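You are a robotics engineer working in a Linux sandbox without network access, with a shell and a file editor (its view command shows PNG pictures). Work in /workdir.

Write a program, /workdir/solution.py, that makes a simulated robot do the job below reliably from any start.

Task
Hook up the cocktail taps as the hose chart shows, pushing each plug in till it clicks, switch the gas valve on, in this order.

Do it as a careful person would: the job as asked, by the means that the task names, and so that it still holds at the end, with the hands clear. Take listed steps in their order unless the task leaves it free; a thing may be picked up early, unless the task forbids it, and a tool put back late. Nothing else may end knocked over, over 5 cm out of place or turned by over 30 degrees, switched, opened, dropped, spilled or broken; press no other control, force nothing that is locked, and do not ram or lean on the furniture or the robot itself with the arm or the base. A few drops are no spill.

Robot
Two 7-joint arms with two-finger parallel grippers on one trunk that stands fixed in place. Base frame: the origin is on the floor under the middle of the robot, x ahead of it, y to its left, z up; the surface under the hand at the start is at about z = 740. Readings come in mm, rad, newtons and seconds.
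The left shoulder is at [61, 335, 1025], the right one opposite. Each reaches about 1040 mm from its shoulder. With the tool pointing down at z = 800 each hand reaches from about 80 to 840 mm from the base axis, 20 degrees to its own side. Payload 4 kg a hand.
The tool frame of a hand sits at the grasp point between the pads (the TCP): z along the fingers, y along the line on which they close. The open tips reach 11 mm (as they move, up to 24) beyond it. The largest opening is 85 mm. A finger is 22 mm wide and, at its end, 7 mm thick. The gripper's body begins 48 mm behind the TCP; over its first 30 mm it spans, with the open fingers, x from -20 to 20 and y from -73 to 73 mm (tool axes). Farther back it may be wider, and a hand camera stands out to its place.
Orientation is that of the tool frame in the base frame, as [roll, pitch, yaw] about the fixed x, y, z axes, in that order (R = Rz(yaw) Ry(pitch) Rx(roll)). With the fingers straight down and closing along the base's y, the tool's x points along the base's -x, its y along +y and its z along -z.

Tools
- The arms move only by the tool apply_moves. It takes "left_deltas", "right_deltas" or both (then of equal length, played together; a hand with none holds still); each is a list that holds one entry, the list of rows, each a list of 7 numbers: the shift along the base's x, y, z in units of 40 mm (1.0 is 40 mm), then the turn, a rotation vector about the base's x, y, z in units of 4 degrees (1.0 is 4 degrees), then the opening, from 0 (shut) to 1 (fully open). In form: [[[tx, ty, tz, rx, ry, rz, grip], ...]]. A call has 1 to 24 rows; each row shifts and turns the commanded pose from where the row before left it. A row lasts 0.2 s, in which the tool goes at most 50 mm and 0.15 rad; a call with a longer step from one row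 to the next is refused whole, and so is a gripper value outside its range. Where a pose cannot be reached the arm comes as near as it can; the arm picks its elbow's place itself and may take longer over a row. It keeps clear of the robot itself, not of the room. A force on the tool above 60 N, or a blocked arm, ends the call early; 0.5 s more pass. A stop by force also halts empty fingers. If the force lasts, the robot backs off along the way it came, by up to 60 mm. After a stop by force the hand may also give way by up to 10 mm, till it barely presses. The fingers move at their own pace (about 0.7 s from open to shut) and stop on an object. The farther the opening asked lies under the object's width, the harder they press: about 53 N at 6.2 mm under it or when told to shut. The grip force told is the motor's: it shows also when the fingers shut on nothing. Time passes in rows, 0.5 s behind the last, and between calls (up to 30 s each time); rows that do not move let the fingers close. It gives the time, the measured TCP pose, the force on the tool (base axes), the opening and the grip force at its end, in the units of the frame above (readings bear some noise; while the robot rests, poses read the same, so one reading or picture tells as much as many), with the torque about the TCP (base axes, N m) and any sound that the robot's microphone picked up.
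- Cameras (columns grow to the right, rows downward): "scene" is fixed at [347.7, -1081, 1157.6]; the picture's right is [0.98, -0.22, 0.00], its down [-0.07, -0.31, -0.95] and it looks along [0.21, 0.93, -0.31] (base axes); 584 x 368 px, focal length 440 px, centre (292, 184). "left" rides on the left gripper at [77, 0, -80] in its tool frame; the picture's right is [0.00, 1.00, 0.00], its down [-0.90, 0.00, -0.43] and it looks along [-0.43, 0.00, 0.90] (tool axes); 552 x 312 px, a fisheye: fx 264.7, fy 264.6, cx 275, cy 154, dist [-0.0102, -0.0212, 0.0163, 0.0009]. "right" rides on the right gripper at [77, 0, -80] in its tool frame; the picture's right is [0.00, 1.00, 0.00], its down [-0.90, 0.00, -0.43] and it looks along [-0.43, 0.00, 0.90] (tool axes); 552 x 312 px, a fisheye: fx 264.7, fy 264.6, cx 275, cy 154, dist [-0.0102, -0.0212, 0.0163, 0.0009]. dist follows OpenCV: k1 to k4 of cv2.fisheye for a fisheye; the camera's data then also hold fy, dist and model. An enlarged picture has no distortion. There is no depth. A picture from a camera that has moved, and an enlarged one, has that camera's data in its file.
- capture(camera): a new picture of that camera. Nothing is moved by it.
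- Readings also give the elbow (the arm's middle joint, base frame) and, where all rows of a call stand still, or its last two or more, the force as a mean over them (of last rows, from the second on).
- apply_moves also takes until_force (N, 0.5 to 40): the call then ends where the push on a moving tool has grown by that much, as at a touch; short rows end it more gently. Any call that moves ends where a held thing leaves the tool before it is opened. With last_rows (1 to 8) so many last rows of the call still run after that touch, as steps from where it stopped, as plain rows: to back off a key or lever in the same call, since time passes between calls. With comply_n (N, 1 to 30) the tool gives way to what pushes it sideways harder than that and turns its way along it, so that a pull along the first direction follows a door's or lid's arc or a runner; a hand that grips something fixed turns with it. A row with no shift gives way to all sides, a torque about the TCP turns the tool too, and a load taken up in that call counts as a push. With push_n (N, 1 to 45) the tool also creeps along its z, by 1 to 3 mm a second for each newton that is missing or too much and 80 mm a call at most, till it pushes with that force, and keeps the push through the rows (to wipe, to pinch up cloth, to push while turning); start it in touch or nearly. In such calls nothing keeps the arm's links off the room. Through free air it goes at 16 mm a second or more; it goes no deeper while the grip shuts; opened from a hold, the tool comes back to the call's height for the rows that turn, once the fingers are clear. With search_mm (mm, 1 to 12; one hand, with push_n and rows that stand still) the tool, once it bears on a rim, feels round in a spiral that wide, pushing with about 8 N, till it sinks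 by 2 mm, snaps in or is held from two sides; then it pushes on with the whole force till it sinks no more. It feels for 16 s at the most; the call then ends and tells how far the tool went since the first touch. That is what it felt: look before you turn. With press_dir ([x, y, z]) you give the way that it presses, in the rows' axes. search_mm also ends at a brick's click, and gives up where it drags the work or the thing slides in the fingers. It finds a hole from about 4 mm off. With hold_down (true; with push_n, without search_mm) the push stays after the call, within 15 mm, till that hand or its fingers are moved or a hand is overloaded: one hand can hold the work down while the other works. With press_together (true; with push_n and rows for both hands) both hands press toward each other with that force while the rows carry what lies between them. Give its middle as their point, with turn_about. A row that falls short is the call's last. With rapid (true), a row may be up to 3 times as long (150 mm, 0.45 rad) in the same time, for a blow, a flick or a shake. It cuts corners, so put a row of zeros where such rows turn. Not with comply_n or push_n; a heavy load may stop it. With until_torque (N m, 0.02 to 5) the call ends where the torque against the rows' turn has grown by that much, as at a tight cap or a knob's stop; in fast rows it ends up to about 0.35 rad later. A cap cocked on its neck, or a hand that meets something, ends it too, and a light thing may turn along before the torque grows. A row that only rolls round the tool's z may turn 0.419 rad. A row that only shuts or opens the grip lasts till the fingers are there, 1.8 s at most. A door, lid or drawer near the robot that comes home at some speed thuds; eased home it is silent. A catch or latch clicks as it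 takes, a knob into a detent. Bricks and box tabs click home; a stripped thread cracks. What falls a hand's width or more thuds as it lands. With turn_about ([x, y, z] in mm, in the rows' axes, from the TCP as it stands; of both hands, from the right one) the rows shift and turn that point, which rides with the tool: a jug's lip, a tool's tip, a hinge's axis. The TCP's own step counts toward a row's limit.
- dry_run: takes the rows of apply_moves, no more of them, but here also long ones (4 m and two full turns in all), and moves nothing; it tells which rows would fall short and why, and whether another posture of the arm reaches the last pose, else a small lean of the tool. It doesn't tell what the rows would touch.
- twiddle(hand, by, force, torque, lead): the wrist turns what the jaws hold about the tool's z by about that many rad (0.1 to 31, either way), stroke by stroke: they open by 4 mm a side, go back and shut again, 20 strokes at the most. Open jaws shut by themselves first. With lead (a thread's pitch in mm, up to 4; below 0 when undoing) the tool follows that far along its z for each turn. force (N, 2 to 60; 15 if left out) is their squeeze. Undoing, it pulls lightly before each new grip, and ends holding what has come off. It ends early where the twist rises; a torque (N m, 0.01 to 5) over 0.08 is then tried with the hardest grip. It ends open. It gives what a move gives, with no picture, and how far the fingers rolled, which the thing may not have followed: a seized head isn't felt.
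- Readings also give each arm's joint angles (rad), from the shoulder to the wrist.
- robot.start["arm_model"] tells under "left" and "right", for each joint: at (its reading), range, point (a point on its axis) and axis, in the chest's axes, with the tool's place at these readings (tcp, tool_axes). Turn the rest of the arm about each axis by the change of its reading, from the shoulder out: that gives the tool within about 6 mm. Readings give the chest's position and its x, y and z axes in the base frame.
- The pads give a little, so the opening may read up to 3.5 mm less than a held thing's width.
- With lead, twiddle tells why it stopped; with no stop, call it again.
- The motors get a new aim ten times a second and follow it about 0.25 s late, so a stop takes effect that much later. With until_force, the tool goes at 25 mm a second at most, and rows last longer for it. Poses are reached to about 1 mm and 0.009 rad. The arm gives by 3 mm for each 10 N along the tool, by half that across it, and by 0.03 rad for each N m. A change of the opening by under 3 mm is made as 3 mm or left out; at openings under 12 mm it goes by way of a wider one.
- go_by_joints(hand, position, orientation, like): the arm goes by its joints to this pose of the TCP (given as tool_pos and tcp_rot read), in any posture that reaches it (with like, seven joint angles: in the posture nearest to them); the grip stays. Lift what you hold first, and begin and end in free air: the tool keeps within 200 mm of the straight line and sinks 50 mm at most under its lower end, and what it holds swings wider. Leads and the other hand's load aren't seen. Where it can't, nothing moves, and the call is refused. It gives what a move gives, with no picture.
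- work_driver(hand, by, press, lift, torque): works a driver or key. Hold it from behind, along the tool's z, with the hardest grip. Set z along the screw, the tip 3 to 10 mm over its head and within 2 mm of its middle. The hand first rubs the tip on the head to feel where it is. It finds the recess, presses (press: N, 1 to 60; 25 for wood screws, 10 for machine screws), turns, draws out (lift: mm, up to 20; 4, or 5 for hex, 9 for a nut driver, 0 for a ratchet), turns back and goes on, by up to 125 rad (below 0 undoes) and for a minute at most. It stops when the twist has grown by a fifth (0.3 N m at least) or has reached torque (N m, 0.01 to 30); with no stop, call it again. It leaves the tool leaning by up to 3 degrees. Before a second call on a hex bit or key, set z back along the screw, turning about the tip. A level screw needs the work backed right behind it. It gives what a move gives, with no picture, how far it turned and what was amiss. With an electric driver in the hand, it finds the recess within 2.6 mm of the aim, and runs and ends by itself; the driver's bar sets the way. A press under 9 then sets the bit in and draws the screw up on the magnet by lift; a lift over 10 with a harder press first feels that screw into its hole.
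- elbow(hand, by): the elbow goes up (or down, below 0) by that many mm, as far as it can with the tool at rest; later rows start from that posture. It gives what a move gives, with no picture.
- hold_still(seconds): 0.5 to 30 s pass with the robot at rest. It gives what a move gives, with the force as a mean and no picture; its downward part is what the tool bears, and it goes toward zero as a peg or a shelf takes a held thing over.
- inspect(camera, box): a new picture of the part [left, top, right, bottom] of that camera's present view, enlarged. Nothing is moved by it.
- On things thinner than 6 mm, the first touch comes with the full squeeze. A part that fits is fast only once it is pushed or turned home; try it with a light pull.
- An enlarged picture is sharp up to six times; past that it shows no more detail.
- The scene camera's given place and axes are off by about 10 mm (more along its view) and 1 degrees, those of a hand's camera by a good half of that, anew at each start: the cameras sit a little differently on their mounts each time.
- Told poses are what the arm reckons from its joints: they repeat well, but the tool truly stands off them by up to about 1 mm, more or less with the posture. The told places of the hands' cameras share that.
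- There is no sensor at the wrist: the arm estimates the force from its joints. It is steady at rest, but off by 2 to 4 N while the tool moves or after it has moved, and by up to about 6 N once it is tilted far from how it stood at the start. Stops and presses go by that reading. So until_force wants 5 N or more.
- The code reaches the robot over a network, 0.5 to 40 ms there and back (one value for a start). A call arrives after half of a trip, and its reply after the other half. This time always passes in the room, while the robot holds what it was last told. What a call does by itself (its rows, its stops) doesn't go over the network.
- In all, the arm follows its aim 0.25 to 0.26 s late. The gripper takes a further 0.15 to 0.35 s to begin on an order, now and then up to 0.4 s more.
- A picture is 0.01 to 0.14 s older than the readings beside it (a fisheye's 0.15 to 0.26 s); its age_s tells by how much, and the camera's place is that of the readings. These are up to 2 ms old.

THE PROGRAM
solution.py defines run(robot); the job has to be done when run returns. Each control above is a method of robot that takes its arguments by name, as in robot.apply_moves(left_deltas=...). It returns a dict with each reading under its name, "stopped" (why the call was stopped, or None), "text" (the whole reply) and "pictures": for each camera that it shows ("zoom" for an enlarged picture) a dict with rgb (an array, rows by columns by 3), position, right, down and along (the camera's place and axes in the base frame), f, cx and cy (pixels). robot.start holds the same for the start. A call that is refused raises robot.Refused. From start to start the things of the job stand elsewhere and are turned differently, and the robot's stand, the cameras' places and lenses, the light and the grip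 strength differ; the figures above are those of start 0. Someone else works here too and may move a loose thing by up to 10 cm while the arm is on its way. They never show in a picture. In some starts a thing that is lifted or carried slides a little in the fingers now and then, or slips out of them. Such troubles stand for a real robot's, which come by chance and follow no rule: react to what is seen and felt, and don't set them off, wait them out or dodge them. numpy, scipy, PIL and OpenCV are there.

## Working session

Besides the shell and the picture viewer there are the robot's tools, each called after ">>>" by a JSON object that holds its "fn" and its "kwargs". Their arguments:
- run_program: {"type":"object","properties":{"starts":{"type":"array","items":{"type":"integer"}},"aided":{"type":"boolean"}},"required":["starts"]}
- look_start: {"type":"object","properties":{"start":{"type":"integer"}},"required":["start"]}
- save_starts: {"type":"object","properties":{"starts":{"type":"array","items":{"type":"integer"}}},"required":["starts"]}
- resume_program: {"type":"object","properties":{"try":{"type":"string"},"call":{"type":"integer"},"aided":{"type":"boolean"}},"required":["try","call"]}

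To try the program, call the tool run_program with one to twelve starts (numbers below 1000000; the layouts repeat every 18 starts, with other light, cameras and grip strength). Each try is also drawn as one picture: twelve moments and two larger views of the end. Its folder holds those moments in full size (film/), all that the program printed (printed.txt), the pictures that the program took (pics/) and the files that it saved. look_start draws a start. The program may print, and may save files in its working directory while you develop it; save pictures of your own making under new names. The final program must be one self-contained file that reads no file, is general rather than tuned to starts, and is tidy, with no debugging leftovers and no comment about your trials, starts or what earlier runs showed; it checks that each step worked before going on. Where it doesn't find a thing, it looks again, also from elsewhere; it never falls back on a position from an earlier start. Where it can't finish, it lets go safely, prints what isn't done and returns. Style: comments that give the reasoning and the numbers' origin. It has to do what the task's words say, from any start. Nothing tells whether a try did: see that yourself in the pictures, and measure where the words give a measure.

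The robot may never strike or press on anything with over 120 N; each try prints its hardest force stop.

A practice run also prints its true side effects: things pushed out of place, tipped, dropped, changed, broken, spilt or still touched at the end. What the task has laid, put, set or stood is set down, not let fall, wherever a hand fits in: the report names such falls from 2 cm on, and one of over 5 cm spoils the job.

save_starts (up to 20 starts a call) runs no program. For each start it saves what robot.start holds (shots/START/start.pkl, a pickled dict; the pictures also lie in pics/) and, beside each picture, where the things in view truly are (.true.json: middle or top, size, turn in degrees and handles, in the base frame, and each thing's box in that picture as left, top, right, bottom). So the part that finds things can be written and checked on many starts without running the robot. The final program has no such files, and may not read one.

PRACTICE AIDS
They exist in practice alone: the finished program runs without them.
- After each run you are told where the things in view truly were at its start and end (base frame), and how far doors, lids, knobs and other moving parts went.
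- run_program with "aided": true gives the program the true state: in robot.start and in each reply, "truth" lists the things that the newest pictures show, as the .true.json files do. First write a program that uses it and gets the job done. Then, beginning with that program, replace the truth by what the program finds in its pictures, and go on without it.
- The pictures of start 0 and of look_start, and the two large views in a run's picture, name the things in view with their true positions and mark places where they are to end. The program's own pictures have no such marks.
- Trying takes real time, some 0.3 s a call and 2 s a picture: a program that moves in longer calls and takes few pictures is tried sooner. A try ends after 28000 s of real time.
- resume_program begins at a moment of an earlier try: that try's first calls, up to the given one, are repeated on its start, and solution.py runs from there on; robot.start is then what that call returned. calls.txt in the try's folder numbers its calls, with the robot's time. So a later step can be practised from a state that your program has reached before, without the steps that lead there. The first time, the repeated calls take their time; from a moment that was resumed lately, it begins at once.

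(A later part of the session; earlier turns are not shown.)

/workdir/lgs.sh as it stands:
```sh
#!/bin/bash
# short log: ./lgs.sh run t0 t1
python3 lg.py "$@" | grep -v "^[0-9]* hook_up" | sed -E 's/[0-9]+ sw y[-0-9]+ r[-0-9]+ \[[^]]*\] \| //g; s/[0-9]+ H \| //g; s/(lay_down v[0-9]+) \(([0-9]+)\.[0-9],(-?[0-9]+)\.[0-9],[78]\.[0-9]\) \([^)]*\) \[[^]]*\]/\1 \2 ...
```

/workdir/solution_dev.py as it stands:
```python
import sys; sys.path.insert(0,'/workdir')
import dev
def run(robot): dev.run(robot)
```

>>> {"fn": "run_program", "kwargs": {"starts": [385603,181556,469359,771472,60563,89058,972421,635750,114633,434980,691085,72030]}}

```text
start 385603: the program ran to its end; ended at 798 s after 395 calls; force stops 0; side effects: none; picture: runs/032_start385603/film.png
truly, at the start (base frame, mm): red hose middle [518.0, 130.0, 744.0]; red plug middle [512.0, 408.0, 748.0], turned 1.0 degrees; red plug middle [524.0, -147.0, 748.0], turned 0.0 degrees; red hose middle [443.0, -111.0, 744.0]; red plug middle [389.0, 161.0, 748.0], turned 11.0 degrees; red plug middle [496.0, -383.0, 748.0], turned 10.0 degrees; white hose middle [385.0, 2.0, 744.0]; white plug middle [343.0, 276.0, 748.0], turned 9.0 degrees; white plug middle [427.0, -272.0, 748.0], turned -11.0 degrees; white hose middle [368.0, -130.0, 744.0]; white plug middle [333.0, 145.0, 748.0], turned 7.0 degrees; white plug middle [402.0, -406.0, 748.0], turned -13.0 degrees; white hose middle [295.0, -2.0, 744.0]; white plug middle [289.0, 275.0, 748.0], turned 1.0 degrees; white plug middle [300.0, -280.0, 748.0], turned -19.0 degrees; gas valve middle [606.0, 290.0, 876.0], turned to 0.0 degrees (shut 0.0, open 90.0)
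truly, at the end (base frame, mm): red hose middle [418.0, 238.0, 768.0]; red plug middle [557.0, 320.0, 795.0], turned -143.0 degrees; red plug middle [557.0, 150.0, 795.0], turned 91.0 degrees; red hose middle [428.0, 122.0, 768.0]; red plug middle [557.0, 260.0, 795.0], turned 77.0 degrees; red plug middle [557.0, -20.0, 795.0], turned 96.0 degrees; white hose middle [440.0, -251.0, 767.0]; white plug middle [557.0, -80.0, 795.0], turned -64.0 degrees; white plug middle [557.0, -420.0, 795.0], turned 98.0 degrees; white hose middle [428.0, -49.0, 767.0]; white plug middle [556.0, 90.0, 795.0], turned -68.0 degrees; white plug middle [557.0, -190.0, 795.0], turned 101.0 degrees; white hose middle [415.0, -298.0, 769.0]; white plug middle [557.0, -250.0, 795.0], turned -89.0 degrees; white plug middle [557.0, -360.0, 795.0], turned -91.0 degrees; gas valve middle [606.0, 290.0, 876.0], turned to 90.0 degrees (shut 0.0, open 90.0)
truly, parts that move: gas valve turns from 0 (shut) to 90 (open) degrees: 0 at the start, 0 to 90 on the way, 90 at the end
All hoses are in and the gas is on.

start 181556: the program ran to its end; ended at 781 s after 404 calls; force stops 0; side effects: none; picture: runs/032_start181556/film.png
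truly, at the start (base frame, mm): red hose middle [515.0, 153.0, 744.0]; red plug middle [517.0, 430.0, 748.0], turned -1.0 degrees; red plug middle [512.0, -125.0, 748.0], turned -1.0 degrees; red hose middle [562.0, 64.0, 744.0]; red plug middle [578.0, 341.0, 748.0], turned -4.0 degrees; red plug middle [545.0, -213.0, 748.0], turned -4.0 degrees; white hose middle [474.0, -1.0, 744.0]; white plug middle [469.0, 276.0, 748.0], turned 1.0 degrees; white plug middle [479.0, -279.0, 748.0], turned -18.0 degrees; white hose middle [404.0, -27.0, 744.0]; white plug middle [403.0, 251.0, 748.0], turned 0.0 degrees; white plug middle [404.0, -304.0, 748.0], turned -20.0 degrees; white hose middle [356.0, 51.0, 744.0]; white plug middle [381.0, 327.0, 748.0], turned -5.0 degrees; white plug middle [330.0, -226.0, 748.0], turned -26.0 degrees; gas valve middle [656.0, 340.0, 876.0], turned to 0.0 degrees (shut 0.0, open 90.0)
truly, at the end (base frame, mm): red hose middle [468.0, 289.0, 768.0]; red plug middle [607.0, 370.0, 795.0], turned -92.0 degrees; red plug middle [607.0, 200.0, 795.0], turned -91.0 degrees; red hose middle [478.0, 172.0, 768.0]; red plug middle [607.0, 310.0, 795.0], turned -91.0 degrees; red plug middle [607.0, 30.0, 795.0], turned -91.0 degrees; white hose middle [478.0, -1.0, 767.0]; white plug middle [607.0, 140.0, 795.0], turned -89.0 degrees; white plug middle [607.0, -140.0, 795.0], turned 90.0 degrees; white hose middle [465.0, -253.0, 770.0]; white plug middle [607.0, -200.0, 795.0], turned -91.0 degrees; white plug middle [607.0, -310.0, 795.0], turned -94.0 degrees; white hose middle [490.0, -201.0, 767.0]; white plug middle [607.0, -30.0, 795.0], turned -91.0 degrees; white plug middle [607.0, -370.0, 795.0], turned 108.0 degrees; gas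 valve middle [656.0, 340.0, 876.0], turned to 90.0 degrees (shut 0.0, open 90.0)
truly, parts that move: gas valve turns from 0 (shut) to 90 (open) degrees: 0 at the start, 0 to 90 on the way, 90 at the end
All hoses are in and the gas is on.

start 469359: the program ran to its end; ended at 807 s after 396 calls; force stops 0; side effects: none; picture: runs/032_start469359/film.png
truly, at the start (base frame, mm): red hose middle [507.0, -46.0, 744.0]; red plug middle [479.0, 230.0, 748.0], turned 5.0 degrees; red plug middle [534.0, -322.0, 748.0], turned 5.0 degrees; red hose middle [440.0, -89.0, 744.0]; red plug middle [394.0, 184.0, 748.0], turned 7.0 degrees; red plug middle [491.0, -361.0, 748.0], turned 8.0 degrees; white hose middle [452.0, 116.0, 745.0]; white plug middle [455.0, 393.0, 748.0], turned 179.0 degrees; white plug middle [432.0, -160.0, 748.0], turned -24.0 degrees; white hose middle [335.0, -139.0, 744.0]; white plug middle [332.0, 137.0, 748.0], turned -9.0 degrees; white plug middle [355.0, -415.0, 748.0], turned 0.0 degrees; white hose middle [343.0, 43.0, 746.0]; white plug middle [394.0, 316.0, 748.0], turned 170.0 degrees; white plug middle [289.0, -229.0, 748.0], turned -26.0 degrees; gas valve middle [606.0, 340.0, 876.0], turned to 0.0 degrees (shut 0.0, open 90.0)
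truly, at the end (base frame, mm): red hose middle [418.0, 288.0, 768.0]; red plug middle [557.0, 370.0, 795.0], turned -102.0 degrees; red plug middle [557.0, 200.0, 795.0], turned 90.0 degrees; red hose middle [429.0, 172.0, 767.0]; red plug middle [557.0, 310.0, 795.0], turned -57.0 degrees; red plug middle [557.0, 30.0, 795.0], turned 91.0 degrees; white hose middle [429.0, 2.0, 766.0]; white plug middle [557.0, 140.0, 795.0], turned 88.0 degrees; white plug middle [557.0, -140.0, 795.0], turned 91.0 degrees; white hose middle [414.0, -252.0, 769.0]; white plug middle [557.0, -200.0, 795.0], turned -101.0 degrees; white plug middle [556.0, -310.0, 795.0], turned 91.0 degrees; white hose middle [441.0, -201.0, 766.0]; white plug middle [557.0, -30.0, 795.0], turned 91.0 degrees; white plug middle [557.0, -370.0, 795.0], turned 91.0 degrees; gas valve middle [606.0, 340.0, 876.0], turned to 90.0 degrees (shut 0.0, open 90.0)
truly, parts that move: gas valve turns from 0 (shut) to 90 (open) degrees: 0 at the start, 0 to 90 on the way, 90 at the end
All hoses are in and the gas is on.

start 771472: the program ran to its end; ended at 923 s after 479 calls; force stops 0; side effects: none; picture: runs/032_start771472/film.png
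truly, at the start (base frame, mm): red hose middle [568.0, -66.0, 744.0]; red plug middle [590.0, 211.0, 748.0], turned -5.0 degrees; red plug middle [545.0, -342.0, 748.0], turned -5.0 degrees; red hose middle [419.0, -127.0, 744.0]; red plug middle [404.0, 150.0, 748.0], turned 2.0 degrees; red plug middle [433.0, -404.0, 748.0], turned 2.0 degrees; white hose middle [514.0, -106.0, 744.0]; white plug middle [545.0, 169.0, 748.0], turned -7.0 degrees; white plug middle [483.0, -382.0, 748.0], turned -27.0 degrees; white hose middle [379.0, -232.0, 744.0]; white plug middle [376.0, 46.0, 748.0], turned 0.0 degrees; white plug middle [382.0, -509.0, 748.0], turned -19.0 degrees; white hose middle [341.0, -115.0, 744.0]; white plug middle [350.0, 163.0, 748.0], turned -2.0 degrees; white plug middle [331.0, -392.0, 748.0], turned -22.0 degrees; gas valve middle [656.0, 190.0, 876.0], turned to 0.0 degrees (shut 0.0, open 90.0)
truly, at the end (base frame, mm): red hose middle [468.0, 138.0, 768.0]; red plug middle [607.0, 220.0, 795.0], turned -100.0 degrees; red plug middle [607.0, 50.0, 795.0], turned 89.0 degrees; red hose middle [478.0, 22.0, 769.0]; red plug middle [607.0, 160.0, 795.0], turned -90.0 degrees; red plug middle [607.0, -120.0, 795.0], turned -92.0 degrees; white hose middle [478.0, -149.0, 768.0]; white plug middle [607.0, -10.0, 795.0], turned -89.0 degrees; white plug middle [608.0, -290.0, 795.0], turned -94.0 degrees; white hose middle [490.0, -351.0, 767.0]; white plug middle [607.0, -180.0, 795.0], turned -87.0 degrees; white plug middle [608.0, -520.0, 795.0], turned -116.0 degrees; white hose middle [465.0, -401.0, 770.0]; white plug middle [608.0, -350.0, 795.0], turned -90.0 degrees; white plug middle [608.0, -460.0, 795.0], turned -91.0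 degrees; gas valve middle [656.0, 190.0, 876.0], turned to 90.0 degrees (shut 0.0, open 90.0)
truly, parts that move: gas valve turns from 0 (shut) to 90 (open) degrees: 0 at the start, 0 to 90 on the way, 90 at the end
All hoses are in and the gas is on.

start 60563: the program ran to its end; ended at 883 s after 422 calls; force stops 0; side effects: none; picture: runs/032_start60563/film.png
truly, at the start (base frame, mm): red hose middle [437.0, -52.0, 744.0]; red plug middle [448.0, 225.0, 748.0], turned -3.0 degrees; red plug middle [426.0, -329.0, 748.0], turned -3.0 degrees; red hose middle [343.0, -65.0, 744.0]; red plug middle [349.0, 213.0, 748.0], turned -2.0 degrees; red plug middle [336.0, -342.0, 748.0], turned -2.0 degrees; white hose middle [492.0, -96.0, 744.0]; white plug middle [488.0, 182.0, 748.0], turned 1.0 degrees; white plug middle [495.0, -373.0, 748.0], turned -20.0 degrees; white hose middle [290.0, -125.0, 744.0]; white plug middle [290.0, 153.0, 748.0], turned 0.0 degrees; white plug middle [289.0, -402.0, 748.0], turned -21.0 degrees; white hose middle [246.0, -110.0, 744.0]; white plug middle [256.0, 167.0, 748.0], turned -2.0 degrees; white plug middle [234.0, -388.0, 748.0], turned -23.0 degrees; gas valve middle [556.0, 240.0, 876.0], turned to 0.0 degrees (shut 0.0, open 90.0)
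truly, at the end (base frame, mm): red hose middle [367.0, 189.0, 768.0]; red plug middle [507.0, 270.0, 795.0], turned -124.0 degrees; red plug middle [506.0, 100.0, 795.0], turned 90.0 degrees; red hose middle [378.0, 72.0, 768.0]; red plug middle [507.0, 210.0, 795.0], turned -76.0 degrees; red plug middle [507.0, -70.0, 795.0], turned 99.0 degrees; white hose middle [378.0, -100.0, 768.0]; white plug middle [507.0, 40.0, 795.0], turned -89.0 degrees; white plug middle [507.0, -240.0, 795.0], turned -95.0 degrees; white hose middle [365.0, -348.0, 769.0]; white plug middle [508.0, -300.0, 795.0], turned -90.0 degrees; white plug middle [508.0, -410.0, 795.0], turned 92.0 degrees; white hose middle [390.0, -301.0, 767.0]; white plug middle [507.0, -130.0, 795.0], turned -82.0 degrees; white plug middle [508.0, -470.0, 795.0], turned -105.0 degrees; gas valve middle [556.0, 240.0, 876.0], turned to 90.0 degrees (shut 0.0, open 90.0)
truly, parts that move: gas valve turns from 0 (shut) to 90 (open) degrees: 0 at the start, 0 to 90 on the way, 90 at the end
All hoses are in and the gas is on.

start 89058: the program ran to its end; ended at 813 s after 403 calls; force stops 0; side effects: none; picture: runs/032_start89058/film.png
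truly, at the start (base frame, mm): red hose middle [432.0, -20.0, 744.0]; red plug middle [415.0, 255.0, 748.0], turned 5.0 degrees; red plug middle [388.0, -289.0, 748.0], turned -23.0 degrees; red hose middle [492.0, -264.0, 746.0]; red plug middle [520.0, 12.0, 748.0], turned -179.0 degrees; red plug middle [456.0, -539.0, 747.0], turned -6.0 degrees; white hose middle [481.0, -97.0, 745.0]; white plug middle [451.0, 178.0, 748.0], turned -177.0 degrees; white plug middle [528.0, -371.0, 748.0], turned 10.0 degrees; white hose middle [335.0, -254.0, 744.0]; white plug middle [285.0, 18.0, 748.0], turned 14.0 degrees; white plug middle [353.0, -531.0, 748.0], turned -1.0 degrees; white hose middle [341.0, -180.0, 746.0]; white plug middle [373.0, 95.0, 748.0], turned -2.0 degrees; white plug middle [282.0, -452.0, 748.0], turned 167.0 degrees; gas valve middle [606.0, 190.0, 876.0], turned to 0.0 degrees (shut 0.0, open 90.0)
truly, at the end (base frame, mm): red hose middle [428.0, 23.0, 768.0]; red plug middle [557.0, 160.0, 795.0], turned -82.0 degrees; red plug middle [557.0, -120.0, 795.0], turned -139.0 degrees; red hose middle [418.0, 138.0, 768.0]; red plug middle [557.0, 220.0, 795.0], turned -165.0 degrees; red plug middle [557.0, 50.0, 795.0], turned 91.0 degrees; white hose middle [429.0, -149.0, 767.0]; white plug middle [557.0, -10.0, 795.0], turned -68.0 degrees; white plug middle [558.0, -290.0, 795.0], turned 92.0 degrees; white hose middle [441.0, -351.0, 767.0]; white plug middle [557.0, -180.0, 795.0], turned -93.0 degrees; white plug middle [558.0, -520.0, 795.0], turned 92.0 degrees; white hose middle [415.0, -403.0, 770.0]; white plug middle [558.0, -350.0, 795.0], turned -91.0 degrees; white plug middle [558.0, -460.0, 795.0], turned 91.0 degrees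; gas valve middle [606.0, 190.0, 876.0], turned to 90.0 degrees (shut 0.0, open 90.0)
truly, parts that move: gas valve turns from 0 (shut) to 90 (open) degrees: 0 at the start, 0 to 90 on the way, 90 at the end
All hoses are in and the gas is on.

start 972421: the program ran to its end; ended at 743 s after 358 calls; force stops 0; side effects: none; picture: runs/032_start972421/film.png
truly, at the start (base frame, mm): red hose middle [518.0, 131.0, 744.0]; red plug middle [512.0, 408.0, 748.0], turned 1.0 degrees; red plug middle [525.0, -147.0, 748.0], turned 0.0 degrees; red hose middle [443.0, -111.0, 744.0]; red plug middle [389.0, 162.0, 748.0], turned 11.0 degrees; red plug middle [496.0, -383.0, 748.0], turned 10.0 degrees; white hose middle [385.0, 2.0, 744.0]; white plug middle [343.0, 277.0, 748.0], turned 9.0 degrees; white plug middle [427.0, -272.0, 748.0], turned -11.0 degrees; white hose middle [368.0, -130.0, 744.0]; white plug middle [333.0, 145.0, 748.0], turned 7.0 degrees; white plug middle [402.0, -406.0, 748.0], turned -13.0 degrees; white hose middle [295.0, -2.0, 744.0]; white plug middle [289.0, 275.0, 748.0], turned 1.0 degrees; white plug middle [300.0, -280.0, 748.0], turned -19.0 degrees; gas valve middle [606.0, 290.0, 876.0], turned to 0.0 degrees (shut 0.0, open 90.0)
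truly, at the end (base frame, mm): red hose middle [418.0, 238.0, 768.0]; red plug middle [557.0, 320.0, 795.0], turned -79.0 degrees; red plug middle [557.0, 150.0, 795.0], turned 91.0 degrees; red hose middle [428.0, 122.0, 767.0]; red plug middle [557.0, 260.0, 795.0], turned 67.0 degrees; red plug middle [557.0, -20.0, 795.0], turned 93.0 degrees; white hose middle [441.0, -251.0, 767.0]; white plug middle [557.0, -80.0, 795.0], turned -78.0 degrees; white plug middle [558.0, -420.0, 795.0], turned 99.0 degrees; white hose middle [428.0, -49.0, 767.0]; white plug middle [557.0, 90.0, 795.0], turned -60.0 degrees; white plug middle [557.0, -190.0, 795.0], turned 104.0 degrees; white hose middle [416.0, -296.0, 769.0]; white plug middle [558.0, -250.0, 795.0], turned -89.0 degrees; white plug middle [558.0, -360.0, 795.0], turned 103.0 degrees; gas valve middle [606.0, 290.0, 876.0], turned to 90.0 degrees (shut 0.0, open 90.0)
truly, parts that move: gas valve turns from 0 (shut) to 90 (open) degrees: 0 at the start, 0 to 90 on the way, 90 at the end
All hoses are in and the gas is on.

start 635750: the program ran to its end; ended at 1270 s after 571 calls; force stops 0; side effects: dr plug1a on the floor; dr plug1b on the floor; picture: runs/032_start635750/film.png
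truly, at the start (base frame, mm): red hose middle [514.0, 153.0, 744.0]; red plug middle [517.0, 431.0, 748.0], turned -1.0 degrees; red plug middle [512.0, -124.0, 748.0], turned -1.0 degrees; red hose middle [562.0, 64.0, 744.0]; red plug middle [578.0, 341.0, 748.0], turned -4.0 degrees; red plug middle [545.0, -213.0, 748.0], turned -4.0 degrees; white hose middle [474.0, -1.0, 744.0]; white plug middle [469.0, 276.0, 748.0], turned 1.0 degrees; white plug middle [479.0, -279.0, 748.0], turned -18.0 degrees; white hose middle [404.0, -27.0, 744.0]; white plug middle [403.0, 251.0, 748.0], turned 0.0 degrees; white plug middle [404.0, -304.0, 748.0], turned -20.0 degrees; white hose middle [356.0, 51.0, 744.0]; white plug middle [381.0, 327.0, 748.0], turned -5.0 degrees; white plug middle [330.0, -226.0, 748.0], turned -26.0 degrees; gas valve middle [656.0, 340.0, 876.0], turned to 0.0 degrees (shut 0.0, open 90.0)
truly, at the end (base frame, mm): red hose middle [479.0, 178.0, 769.0]; red plug middle [607.0, 310.0, 795.0], turned -54.0 degrees; red plug middle [607.0, 31.0, 795.0], turned 95.0 degrees; red hose middle [236.0, 467.0, 6.0]; red plug middle [146.0, 323.0, 10.0], turned 140.0 degrees; red plug middle [238.0, 370.0, 23.0], turned -165.0 degrees; white hose middle [478.0, 2.0, 766.0]; white plug middle [607.0, 140.0, 795.0], turned -21.0 degrees; white plug middle [607.0, -140.0, 795.0], turned 96.0 degrees; white hose middle [465.0, -252.0, 769.0]; white plug middle [607.0, -200.0, 795.0], turned -90.0 degrees; white plug middle [607.0, -310.0, 795.0], turned -93.0 degrees; white hose middle [501.0, -187.0, 767.0]; white plug middle [607.0, -29.0, 795.0], turned -75.0 degrees; white plug middle [607.0, -369.0, 795.0], turned 107.0 degrees; gas valve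 middle [656.0, 340.0, 876.0], turned to 0.0 degrees (shut 0.0, open 90.0)
truly, parts that move: gas valve turns from 0 (shut) to 90 (open) degrees: 0 at the start, 0 to 0 on the way, 0 at the end
Stopped: the hose from GAS A to SOUR GAS can't be hooked up
Not done: plug into GAS A, plug into SOUR GAS, gas valve on

start 114633: the program ran to its end; ended at 963 s after 486 calls; force stops 0; side effects: none; picture: runs/032_start114633/film.png
truly, at the start (base frame, mm): red hose middle [507.0, -45.0, 744.0]; red plug middle [479.0, 231.0, 748.0], turned 5.0 degrees; red plug middle [534.0, -322.0, 748.0], turned 5.0 degrees; red hose middle [440.0, -89.0, 744.0]; red plug middle [394.0, 184.0, 748.0], turned 7.0 degrees; red plug middle [491.0, -361.0, 748.0], turned 8.0 degrees; white hose middle [452.0, 116.0, 745.0]; white plug middle [455.0, 393.0, 748.0], turned 179.0 degrees; white plug middle [432.0, -160.0, 748.0], turned -24.0 degrees; white hose middle [335.0, -139.0, 744.0]; white plug middle [332.0, 137.0, 748.0], turned -9.0 degrees; white plug middle [355.0, -415.0, 748.0], turned 0.0 degrees; white hose middle [343.0, 43.0, 746.0]; white plug middle [394.0, 316.0, 748.0], turned 171.0 degrees; white plug middle [289.0, -229.0, 748.0], turned -26.0 degrees; gas valve middle [606.0, 340.0, 876.0], turned to 0.0 degrees (shut 0.0, open 90.0)
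truly, at the end (base frame, mm): red hose middle [417.0, 288.0, 768.0]; red plug middle [557.0, 370.0, 795.0], turned -92.0 degrees; red plug middle [557.0, 200.0, 795.0], turned 89.0 degrees; red hose middle [428.0, 172.0, 768.0]; red plug middle [557.0, 310.0, 795.0], turned -88.0 degrees; red plug middle [557.0, 30.0, 795.0], turned -127.0 degrees; white hose middle [417.0, -241.0, 767.0]; white plug middle [557.0, -199.0, 795.0], turned 80.0 degrees; white plug middle [557.0, -310.0, 795.0], turned 93.0 degrees; white hose middle [429.0, -1.0, 767.0]; white plug middle [557.0, -140.0, 795.0], turned -88.0 degrees; white plug middle [557.0, 140.0, 795.0], turned -98.0 degrees; white hose middle [441.0, -201.0, 765.0]; white plug middle [557.0, -30.0, 795.0], turned 89.0 degrees; white plug middle [557.0, -369.0, 795.0], turned 92.0 degrees; gas valve middle [606.0, 340.0, 876.0], turned to 90.0 degrees (shut 0.0, open 90.0)
truly, parts that move: gas valve turns from 0 (shut) to 90 (open) degrees: 0 at the start, 0 to 90 on the way, 90 at the end
All hoses are in and the gas is on.

start 434980: the program ran to its end; ended at 821 s after 406 calls; force stops 0; side effects: none; picture: runs/032_start434980/film.png
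truly, at the start (base frame, mm): red hose middle [568.0, -66.0, 744.0]; red plug middle [590.0, 211.0, 748.0], turned -5.0 degrees; red plug middle [545.0, -342.0, 748.0], turned -5.0 degrees; red hose middle [419.0, -127.0, 744.0]; red plug middle [404.0, 150.0, 748.0], turned 2.0 degrees; red plug middle [433.0, -404.0, 748.0], turned 2.0 degrees; white hose middle [514.0, -106.0, 744.0]; white plug middle [545.0, 169.0, 748.0], turned -7.0 degrees; white plug middle [483.0, -382.0, 748.0], turned -27.0 degrees; white hose middle [379.0, -232.0, 744.0]; white plug middle [376.0, 46.0, 748.0], turned 0.0 degrees; white plug middle [382.0, -509.0, 748.0], turned -19.0 degrees; white hose middle [341.0, -115.0, 744.0]; white plug middle [350.0, 163.0, 748.0], turned -2.0 degrees; white plug middle [331.0, -392.0, 748.0], turned -22.0 degrees; gas valve middle [656.0, 190.0, 876.0], turned to 0.0 degrees (shut 0.0, open 90.0)
truly, at the end (base frame, mm): red hose middle [468.0, 138.0, 768.0]; red plug middle [607.0, 220.0, 795.0], turned -95.0 degrees; red plug middle [607.0, 50.0, 795.0], turned 90.0 degrees; red hose middle [478.0, 23.0, 767.0]; red plug middle [607.0, 160.0, 795.0], turned -51.0 degrees; red plug middle [606.0, -120.0, 795.0], turned 97.0 degrees; white hose middle [478.0, -150.0, 767.0]; white plug middle [607.0, -10.0, 795.0], turned -71.0 degrees; white plug middle [607.0, -290.0, 795.0], turned 104.0 degrees; white hose middle [490.0, -351.0, 767.0]; white plug middle [607.0, -180.0, 795.0], turned -89.0 degrees; white plug middle [608.0, -519.0, 795.0], turned 98.0 degrees; white hose middle [465.0, -400.0, 771.0]; white plug middle [608.0, -349.0, 795.0], turned -91.0 degrees; white plug middle [608.0, -460.0, 795.0], turned 90.0 degrees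; gas valve middle [656.0, 190.0, 876.0], turned to 90.0 degrees (shut 0.0, open 90.0)
truly, parts that move: gas valve turns from 0 (shut) to 90 (open) degrees: 0 at the start, 0 to 90 on the way, 90 at the end
All hoses are in and the gas is on.

start 691085: the program ran to its end; ended at 898 s after 450 calls; force stops 0; side effects: none; picture: runs/032_start691085/film.png
truly, at the start (base frame, mm): red hose middle [437.0, -52.0, 744.0]; red plug middle [448.0, 225.0, 748.0], turned -3.0 degrees; red plug middle [426.0, -329.0, 748.0], turned -3.0 degrees; red hose middle [343.0, -65.0, 744.0]; red plug middle [349.0, 213.0, 748.0], turned -2.0 degrees; red plug middle [336.0, -342.0, 748.0], turned -2.0 degrees; white hose middle [492.0, -96.0, 744.0]; white plug middle [488.0, 181.0, 748.0], turned 1.0 degrees; white plug middle [495.0, -374.0, 748.0], turned -20.0 degrees; white hose middle [290.0, -125.0, 744.0]; white plug middle [290.0, 153.0, 748.0], turned 0.0 degrees; white plug middle [289.0, -402.0, 748.0], turned -21.0 degrees; white hose middle [246.0, -110.0, 744.0]; white plug middle [256.0, 167.0, 748.0], turned -2.0 degrees; white plug middle [234.0, -388.0, 748.0], turned -23.0 degrees; gas valve middle [556.0, 240.0, 876.0], turned to 0.0 degrees (shut 0.0, open 90.0)
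truly, at the end (base frame, mm): red hose middle [368.0, 188.0, 768.0]; red plug middle [507.0, 270.0, 795.0], turned -90.0 degrees; red plug middle [507.0, 100.0, 795.0], turned -91.0 degrees; red hose middle [379.0, 73.0, 768.0]; red plug middle [507.0, 210.0, 795.0], turned 89.0 degrees; red plug middle [507.0, -70.0, 795.0], turned 91.0 degrees; white hose middle [378.0, -98.0, 768.0]; white plug middle [507.0, 40.0, 795.0], turned -88.0 degrees; white plug middle [507.0, -240.0, 795.0], turned -93.0 degrees; white hose middle [365.0, -347.0, 770.0]; white plug middle [507.0, -300.0, 795.0], turned -90.0 degrees; white plug middle [507.0, -410.0, 795.0], turned 101.0 degrees; white hose middle [390.0, -301.0, 767.0]; white plug middle [507.0, -130.0, 795.0], turned -78.0 degrees; white plug middle [507.0, -470.0, 795.0], turned 95.0 degrees; gas valve middle [556.0, 240.0, 876.0], turned to 90.0 degrees (shut 0.0, open 90.0)
truly, parts that move: gas valve turns from 0 (shut) to 90 (open) degrees: 0 at the start, 0 to 90 on the way, 90 at the end
All hoses are in and the gas is on.

start 72030: the program ran to its end; ended at 819 s after 418 calls; force stops 0; side effects: none; picture: runs/032_start72030/film.png
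truly, at the start (base frame, mm): red hose middle [432.0, -20.0, 744.0]; red plug middle [415.0, 255.0, 748.0], turned 5.0 degrees; red plug middle [388.0, -289.0, 748.0], turned -23.0 degrees; red hose middle [492.0, -264.0, 746.0]; red plug middle [520.0, 12.0, 748.0], turned -179.0 degrees; red plug middle [456.0, -539.0, 747.0], turned -6.0 degrees; white hose middle [481.0, -97.0, 745.0]; white plug middle [451.0, 178.0, 748.0], turned -177.0 degrees; white plug middle [528.0, -371.0, 748.0], turned 10.0 degrees; white hose middle [335.0, -254.0, 744.0]; white plug middle [285.0, 18.0, 748.0], turned 14.0 degrees; white plug middle [353.0, -531.0, 748.0], turned -1.0 degrees; white hose middle [341.0, -180.0, 746.0]; white plug middle [373.0, 95.0, 748.0], turned -2.0 degrees; white plug middle [282.0, -452.0, 748.0], turned 167.0 degrees; gas valve middle [606.0, 190.0, 876.0], turned to 0.0 degrees (shut 0.0, open 90.0)
truly, at the end (base frame, mm): red hose middle [428.0, 23.0, 767.0]; red plug middle [557.0, 160.0, 795.0], turned -79.0 degrees; red plug middle [557.0, -120.0, 795.0], turned 104.0 degrees; red hose middle [418.0, 138.0, 768.0]; red plug middle [557.0, 220.0, 795.0], turned -104.0 degrees; red plug middle [557.0, 50.0, 795.0], turned 90.0 degrees; white hose middle [428.0, -149.0, 767.0]; white plug middle [557.0, -10.0, 795.0], turned -72.0 degrees; white plug middle [557.0, -290.0, 795.0], turned 93.0 degrees; white hose middle [440.0, -350.0, 767.0]; white plug middle [557.0, -180.0, 795.0], turned -89.0 degrees; white plug middle [558.0, -520.0, 795.0], turned 172.0 degrees; white hose middle [415.0, -403.0, 770.0]; white plug middle [558.0, -350.0, 795.0], turned -91.0 degrees; white plug middle [558.0, -460.0, 795.0], turned 92.0 degrees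; gas valve middle [606.0, 190.0, 876.0], turned to 90.0 degrees (shut 0.0, open 90.0)
truly, parts that move: gas valve turns from 0 (shut) to 90 (open) degrees: 0 at the start, 0 to 90 on the way, 90 at the end
All hoses are in and the gas is on.
```

View /workdir/runs/032_start635750/film.png

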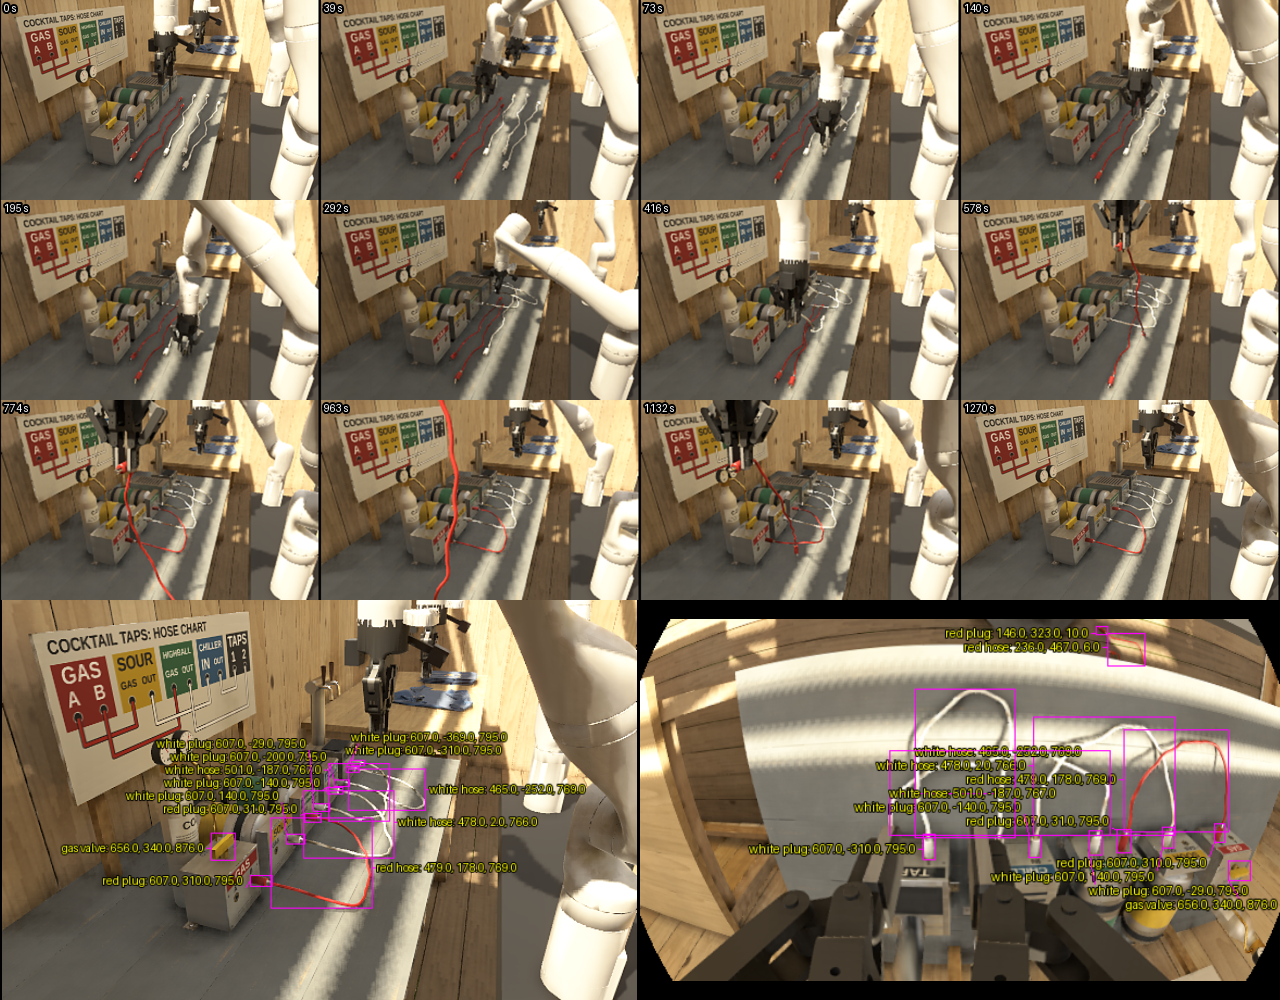

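```bash
cd /workdir; ls runs/032_start635750 runs/032_start635750/film; ls runs/032_start635750/pics | wc -l; cat runs/032_start635750/printed.txt; awk '{printf "%s:%s:%s ", $1,int($2),substr($4,1,1)}' runs/032_start635750/calls.txt | fold -w 4000 | head -2; cmp main.py solution.py && echo same
```

```text
runs/032_start635750:
calls.txt
film
film.png
pics
printed.txt
solution.py

runs/032_start635750/film:
00_0s.png
01_39s.png
02_73s.png
03_140s.png
04_195s.png
05_292s.png
06_416s.png
07_578s.png
08_774s.png
09_963s.png
10_1132s.png
11_1270s.png
348
Stopped: the hose from GAS A to SOUR GAS can't be hooked up
Not done: plug into GAS A, plug into SOUR GAS, gas valve on
1:2:g 2:7:g 3:12:g 4:14:g 5:19:g 6:25:g 7:28:a 8:28:c 9:28:i 10:29:a 11:33:g 12:36:a 13:36:i 14:36:i 15:39:a 16:39:i 17:39:i 18:42:a 19:42:i 20:42:i 21:45:a 22:45:i 23:45:i 24:50:a 25:50:i 26:50:i 27:50:i 28:50:i 29:56:i 30:56:i 31:56:i 32:61:a 33:61:i 34:63:a 35:66:a 36:67:a 37:68:a 38:72:a 39:75:a 40:89:a 41:95:a 42:97:a 43:97:i 44:99:a 45:103:g 46:106:a 47:111:a 48:114:a 49:117:a 50:117:i 51:122:a 52:122:i 53:124:a 54:126:a 55:127:a 56:129:a 57:130:a 58:133:a 59:134:a 60:140:a 61:144:a 62:146:a 63:146:i 64:148:a 65:148:a 66:150:a 67:151:a 68:152:a 69:153:a 70:153:a 71:154:a 72:155:a 73:156:a 74:158:a 75:160:a 76:164:a 77:166:a 78:166:i 79:168:a 80:169:a 81:171:a 82:171:a 83:172:a 84:173:a 85:174:a 86:175:a 87:177:a 88:180:a 89:180:i 90:180:i 91:180:i 92:180:i 93:184:i 94:184:i 95:185:i 96:189:a 97:189:i 98:191:a 99:193:a 100:195:a 101:196:a 102:200:a 103:204:a 104:219:a 105:225:a 106:227:a 107:227:i 108:229:a 109:232:g 110:234:a 111:239:a 112:242:a 113:245:a 114:245:i 115:246:i 116:246:i 117:250:a 118:250:i 119:252:a 120:254:a 121:256:a 122:257:a 123:258:a 124:261:a 125:262:a 126:267:a 127:271:a 128:272:a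 129:272:i 130:274:a 131:275:a 132:277:a 133:278:a 134:278:a 135:279:a 136:280:a 137:281:a 138:282:a 139:284:a 140:286:a 141:292:a 142:293:a 143:293:i 144:295:a 145:296:a 146:298:a 147:299:a 148:300:a 149:300:a 150:301:a 151:303:a 152:304:a 153:305:a 154:309:a 155:309:i 156:309:i 157:309:i 158:309:i 159:313:i 160:313:i 161:313:i 162:313:i 163:317:a 164:317:i 165:319:a 166:322:a 167:323:a 168:324:a 169:332:a 170:334:a 171:335:a 172:337:a 173:341:a 174:341:i 175:341:i 176:341:i 177:341:i 178:343:i 179:343:i 180:346:i 181:346:i 182:346:i 183:346:i 184:350:a 185:350:i 186:352:a 187:354:a 188:355:a 189:356:a 190:360:a 191:361:a 192:362:a 193:364:a 194:366:a 195:366:i 196:367:a 197:370:a 198:372:a 199:373:a 200:377:a 201:380:a 202:394:a 203:400:a 204:403:a 205:403:i 206:404:a 207:408:g 208:410:a 209:415:a 210:418:a 211:421:a 212:421:i 213:425:a 214:426:i 215:427:a 216:430:a 217:432:a 218:433:a 219:434:a 220:437:a 221:438:a 222:443:a 223:446:a 224:447:a 225:447:i 226:449:a 227:450:a 228:452:a 229:452:a 230:453:a 231:454:a 232:455:a 233:455:a 234:456:a 235:458:a 236:459:a 237:461:a 238:466:a 239:468:a 240:468:i 241:469:a 242:470:a 243:472:a 244:473:a 245:474:a 246:475:a 247:475:a 248:476:a 249:477:a 250:478:a 251:479:a 252:481:a 253:483:a 254:483:i 255:483:i 256:483:i 257:484:i 258:485:i 259:486:i 260:490:a 261:490:i 262:494:a 263:494:i 264:494:i 265:494:i 266:494:i 267:496:i 268:496:i 269:500:a 270:500:i 271:502:a 272:505:a 273:506:a 274:507:a 275:512:a 276:514:a 277:529:a 278:535:a 279:537:a 280:537:i 281:539:a 282:543:g 283:545:a 284:550:a 285:553:a 286:556:a 287:556:i 288:559:a 289:560:a 290:561:a 291:578:a 292:584:a 293:586:a 294:586:i 295:588:a 296:593:g 297:595:a 298:600:a 299:603:a 300:606:a 301:606:i 302:611:a 303:611:i 304:613:a 305:615:a 306:616:a 307:618:a 308:619:a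 309:622:a 310:623:a 311:628:a 312:630:a 313:631:a 314:631:i 315:633:a 316:634:a 317:636:a 318:637:a 319:637:a 320:638:a 321:639:a 322:640:a 323:642:a 324:645:a 325:650:a 326:651:a 327:651:i 328:653:a 329:654:a 330:656:a 331:656:a 332:657:a 333:658:a 334:659:a 335:660:a 336:662:a 337:665:a 338:665:i 339:665:i 340:665:i 341:665:i 342:669:a 343:673:a 344:673:i 345:674:a 346:677:a 347:678:a 348:680:a 349:684:a 350:703:a 351:714:a 352:729:a 353:735:a 354:738:a 355:739:i 356:741:a 357:743:g 358:746:a 359:751:a 360:754:a 361:757:a 362:757:i 363:758:a 364:759:a 365:773:a 366:779:a 367:781:a 368:781:i 369:783:a 370:788:g 371:790:a 372:795:a 373:798:a 374:801:a 375:801:i 376:803:a 377:805:a 378:819:a 379:825:a 380:827:a 381:827:i 382:829:a 383:833:g 384:835:a 385:841:a 386:844:a 387:847:a 388:847:i 389:848:i 390:850:a 391:858:a 392:863:a 393:864:a 394:865:a 395:869:a 396:869:i 397:869:i 398:869:i 399:869:i 400:872:i 401:872:i 402:877:a 403:879:a 404:879:i 405:885:a 406:887:a 407:889:a 408:890:a 409:894:a 410:899:a 411:913:a 412:919:a 413:922:a 414:922:i 415:924:a 416:
926:g 417:928:a 418:934:a 419:936:a 420:940:a 421:940:i 422:941:a 423:942:a 424:956:a 425:962:a 426:965:a 427:965:i 428:967:a 429:970:g 430:972:a 431:978:a 432:980:a 433:983:a 434:984:i 435:985:a 436:985:a 437:1000:a 438:1006:a 439:1008:a 440:1008:i 441:1010:a 442:1014:g 443:1017:a 444:1022:a 445:1025:a 446:1028:a 447:1028:i 448:1032:a 449:1036:a 450:1037:a 451:1039:a 452:1043:a 453:1043:i 454:1043:i 455:1043:i 456:1043:i 457:1050:a 458:1050:i 459:1052:a 460:1054:a 461:1056:a 462:1058:a 463:1062:a 464:1069:a 465:1072:a 466:1086:a 467:1092:a 468:1094:a 469:1094:i 470:1096:a 471:1101:g 472:1103:a 473:1108:a 474:1111:a 475:1115:a 476:1115:i 477:1115:i 478:1116:a 479:1117:a 480:1132:a 481:1137:a 482:1140:a 483:1140:i 484:1142:a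 485:1145:g 486:1147:a 487:1153:a 488:1155:a 489:1159:a 490:1159:i 491:1159:i 492:1160:a 493:1161:a 494:1175:a 495:1181:a 496:1183:a 497:1183:i 498:1185:a 499:1188:g 500:1190:a 501:1196:a 502:1199:a 503:1203:a 504:1203:i 505:1206:a 506:1215:a 507:1219:a 508:1220:a 509:1222:a 510:1225:a 511:1225:i 512:1225:i 513:1225:i 514:1226:i 515:1229:a 516:1229:i 517:1229:i 518:1229:i 519:1229:i 520:1233:a 521:1233:i 522:1233:i 523:1233:i 524:1233:i 525:1237:a 526:1237:i 527:1237:i 528:1237:i 529:1237:i 530:1241:a 531:1241:i 532:1241:i 533:1241:i 534:1241:i 535:1244:a 536:1244:i 537:1244:i 538:1245:i 539:1245:i 540:1248:a 541:1248:i 542:1248:i 543:1248:i 544:1248:i 545:1252:a 546:1252:i 547:1252:i 548:1252:i 549:1252:i 550:1256:a 551:1256:i 552:1256:i 553:1256:i 554:1256:i 555:1260:a 556:1260:i 557:1260:i 558:1260:i 559:1260:i 560:1263:a 561:1263:i 562:1263:i 563:1263:i 564:1263:i 565:1266:a 566:1266:i 567:1266:i 568:1266:i 569:1267:i 570:1270:a same
```

```bash
cd /workdir && cp solution_dev.py solution.py
```

```text
(no output)
```

>>> {"fn": "run_program", "kwargs": {"starts": [635750,114633,771472], "aided": true}}

```text
start 635750: the program ran to its end; ended at 1621 s after 691 calls; force stops 0; side effects: none; picture: runs/033_start635750/film.png
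truly, at the start (base frame, mm): red hose middle [514.0, 153.0, 744.0]; red plug middle [517.0, 431.0, 748.0], turned -1.0 degrees; red plug middle [512.0, -124.0, 748.0], turned -1.0 degrees; red hose middle [562.0, 64.0, 744.0]; red plug middle [578.0, 341.0, 748.0], turned -4.0 degrees; red plug middle [545.0, -213.0, 748.0], turned -4.0 degrees; white hose middle [474.0, -1.0, 744.0]; white plug middle [469.0, 276.0, 748.0], turned 1.0 degrees; white plug middle [479.0, -279.0, 748.0], turned -18.0 degrees; white hose middle [404.0, -27.0, 744.0]; white plug middle [403.0, 251.0, 748.0], turned 0.0 degrees; white plug middle [404.0, -304.0, 748.0], turned -20.0 degrees; white hose middle [356.0, 51.0, 744.0]; white plug middle [381.0, 327.0, 748.0], turned -5.0 degrees; white plug middle [330.0, -226.0, 748.0], turned -26.0 degrees; gas valve middle [656.0, 340.0, 876.0], turned to 0.0 degrees (shut 0.0, open 90.0)
truly, at the end (base frame, mm): red hose middle [478.0, 177.0, 767.0]; red plug middle [606.0, 310.0, 795.0], turned -87.0 degrees; red plug middle [607.0, 30.0, 795.0], turned 102.0 degrees; red hose middle [369.0, 291.0, 748.0]; red plug middle [455.0, 529.0, 748.0], turned 159.0 degrees; red plug middle [446.0, 83.0, 755.0], turned -77.0 degrees; white hose middle [479.0, 4.0, 766.0]; white plug middle [607.0, 140.0, 795.0], turned -84.0 degrees; white plug middle [607.0, -140.0, 795.0], turned -103.0 degrees; white hose middle [464.0, -252.0, 770.0]; white plug middle [607.0, -199.0, 795.0], turned -90.0 degrees; white plug middle [608.0, -310.0, 795.0], turned -90.0 degrees; white hose middle [500.0, -187.0, 767.0]; white plug middle [607.0, -29.0, 795.0], turned -87.0 degrees; white plug middle [607.0, -369.0, 795.0], turned -108.0 degrees;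 gas valve middle [656.0, 340.0, 876.0], turned to 0.0 degrees (shut 0.0, open 90.0)
truly, parts that move: gas valve turns from 0 (shut) to 90 (open) degrees: 0 at the start, 0 to 0 on the way, 0 at the end
Stopped: the hose from GAS A to SOUR GAS can't be hooked up
Not done: plug into GAS A, plug into SOUR GAS, gas valve on
seated [1, 3, 4, 5, 6, 7, 8, 9] real 6184

start 114633: the program ran to its end; ended at 856 s after 417 calls; force stops 0; side effects: none; picture: runs/033_start114633/film.png
truly, at the start (base frame, mm): red hose middle [507.0, -45.0, 744.0]; red plug middle [479.0, 231.0, 748.0], turned 5.0 degrees; red plug middle [534.0, -322.0, 748.0], turned 5.0 degrees; red hose middle [440.0, -89.0, 744.0]; red plug middle [394.0, 184.0, 748.0], turned 7.0 degrees; red plug middle [491.0, -361.0, 748.0], turned 8.0 degrees; white hose middle [452.0, 116.0, 745.0]; white plug middle [455.0, 393.0, 748.0], turned 179.0 degrees; white plug middle [432.0, -160.0, 748.0], turned -24.0 degrees; white hose middle [335.0, -139.0, 744.0]; white plug middle [332.0, 137.0, 748.0], turned -9.0 degrees; white plug middle [355.0, -415.0, 748.0], turned 0.0 degrees; white hose middle [343.0, 43.0, 746.0]; white plug middle [394.0, 316.0, 748.0], turned 171.0 degrees; white plug middle [289.0, -229.0, 748.0], turned -26.0 degrees; gas valve middle [606.0, 340.0, 876.0], turned to 0.0 degrees (shut 0.0, open 90.0)
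truly, at the end (base frame, mm): red hose middle [417.0, 289.0, 768.0]; red plug middle [557.0, 370.0, 795.0], turned -93.0 degrees; red plug middle [557.0, 200.0, 795.0], turned -89.0 degrees; red hose middle [429.0, 173.0, 767.0]; red plug middle [557.0, 310.0, 795.0], turned -67.0 degrees; red plug middle [557.0, 30.0, 795.0], turned 91.0 degrees; white hose middle [428.0, 2.0, 766.0]; white plug middle [556.0, 140.0, 795.0], turned 87.0 degrees; white plug middle [556.0, -140.0, 795.0], turned 92.0 degrees; white hose middle [415.0, -251.0, 769.0]; white plug middle [557.0, -200.0, 795.0], turned -99.0 degrees; white plug middle [558.0, -310.0, 795.0], turned 105.0 degrees; white hose middle [441.0, -201.0, 767.0]; white plug middle [557.0, -30.0, 795.0], turned 94.0 degrees; white plug middle [558.0, -370.0, 795.0], turned 91.0 degrees; gas valve middle [606.0, 340.0, 876.0], turned to 90.0 degrees (shut 0.0, open 90.0)
truly, parts that move: gas valve turns from 0 (shut) to 90 (open) degrees: 0 at the start, 0 to 90 on the way, 90 at the end
All hoses are in and the gas is on.
seated [0, 1, 2, 3, 4, 5, 6, 7, 8, 9] real 3123

start 771472: the program ran to its end; ended at 836 s after 436 calls; force stops 0; side effects: none; picture: runs/033_start771472/film.png
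truly, at the start (base frame, mm): red hose middle [568.0, -66.0, 744.0]; red plug middle [590.0, 211.0, 748.0], turned -5.0 degrees; red plug middle [545.0, -342.0, 748.0], turned -5.0 degrees; red hose middle [419.0, -127.0, 744.0]; red plug middle [404.0, 150.0, 748.0], turned 2.0 degrees; red plug middle [433.0, -404.0, 748.0], turned 2.0 degrees; white hose middle [514.0, -106.0, 744.0]; white plug middle [545.0, 169.0, 748.0], turned -7.0 degrees; white plug middle [483.0, -382.0, 748.0], turned -27.0 degrees; white hose middle [379.0, -232.0, 744.0]; white plug middle [376.0, 46.0, 748.0], turned 0.0 degrees; white plug middle [382.0, -509.0, 748.0], turned -19.0 degrees; white hose middle [341.0, -115.0, 744.0]; white plug middle [350.0, 163.0, 748.0], turned -2.0 degrees; white plug middle [331.0, -392.0, 748.0], turned -22.0 degrees; gas valve middle [656.0, 190.0, 876.0], turned to 0.0 degrees (shut 0.0, open 90.0)
truly, at the end (base frame, mm): red hose middle [468.0, 138.0, 768.0]; red plug middle [607.0, 220.0, 795.0], turned 105.0 degrees; red plug middle [607.0, 50.0, 795.0], turned 90.0 degrees; red hose middle [478.0, 22.0, 768.0]; red plug middle [607.0, 160.0, 795.0], turned 87.0 degrees; red plug middle [607.0, -120.0, 795.0], turned 92.0 degrees; white hose middle [478.0, -148.0, 768.0]; white plug middle [607.0, -10.0, 795.0], turned -89.0 degrees; white plug middle [608.0, -290.0, 795.0], turned -92.0 degrees; white hose middle [490.0, -351.0, 767.0]; white plug middle [608.0, -180.0, 795.0], turned -88.0 degrees; white plug middle [608.0, -520.0, 795.0], turned -120.0 degrees; white hose middle [466.0, -395.0, 770.0]; white plug middle [608.0, -350.0, 795.0], turned -91.0 degrees; white plug middle [608.0, -460.0, 795.0], turned 92.0 degrees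; gas valve middle [656.0, 190.0, 876.0], turned to 90.0 degrees (shut 0.0, open 90.0)
truly, parts that move: gas valve turns from 0 (shut) to 90 (open) degrees: 0 at the start, 0 to 90 on the way, 90 at the end
All hoses are in and the gas is on.
seated [0, 1, 2, 3, 4, 5, 6, 7, 8, 9] real 2922
```

```bash
cd /workdir && cp main031.py solution.py; ./lgs.sh 033_start635750 470 1300 | cut -c1-420 | head -30
```

```text
473 Pl23
478 survey v73 <r 102,87> <r 70,-450 y-86> <r 108,-461 y-92> | 492 cl [L firm r0 c2] T 16.0 | 537 lay_down v75 199,-196 | 540 wt v76 <r 206,-194 y-93> | 552 cl [R a-2.0 o23 firm r0 c28] T 16.0 | 574 Pr11
596 survey v83 <r 75,-450 y-75> | 611 cl [L firm r0 c2] T 16.0 | 687 lay_down v85 255,-244 | 690 wt v86 None | 731 lay_down v87 151,-156 | 734 wt v89 None | 774 lay_down v90 255,-196 | 777 wt v91 None | 791 put_down <r 171,195 y84> | 791 ! heard: thud
795 survey v95 <r 232,17 y-60> | 807 cl [L firm r0 c1] T 15.1 | 864 lay_down v97 255,-292 | 868 wt v98 None | 910 lay_down v99 255,-148 | 913 wt v100 None | 957 lay_down v101 167,-300 | 961 wt v102 None | 971 put_down <r 170,195>
975 survey v108 <r 245,-203 y-121> <r 180,181 y149 s0.57> | 990 cl [L firm r0 c8] T 15.1 | 1037 lay_down v110 255,-244 | 1040 wt v111 None | 1081 lay_down v112 151,-156 | 1085 wt v114 None | 1124 lay_down v115 255,-196 | 1128 wt v116 None | 1143 put_down <r 110,195 y84 s0.55>
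1146 survey v121 <r 7,208 y9> | 1160 cl [L firm r0 c2] T 15.1 | 1211 lay_down v123 255,-292 | 1214 wt v125 None | 1255 lay_down v126 255,-148 | 1258 wt v128 <r 214,-100 y-89 s0.68> | 1270 cl [R a-30 o20 tow r10 c38] T 8.5 | 1280 put_down <r 140,-150 y-85 s0.57> | 1282 lc v130 None <r 140,-150 y-85 s0.57>
```

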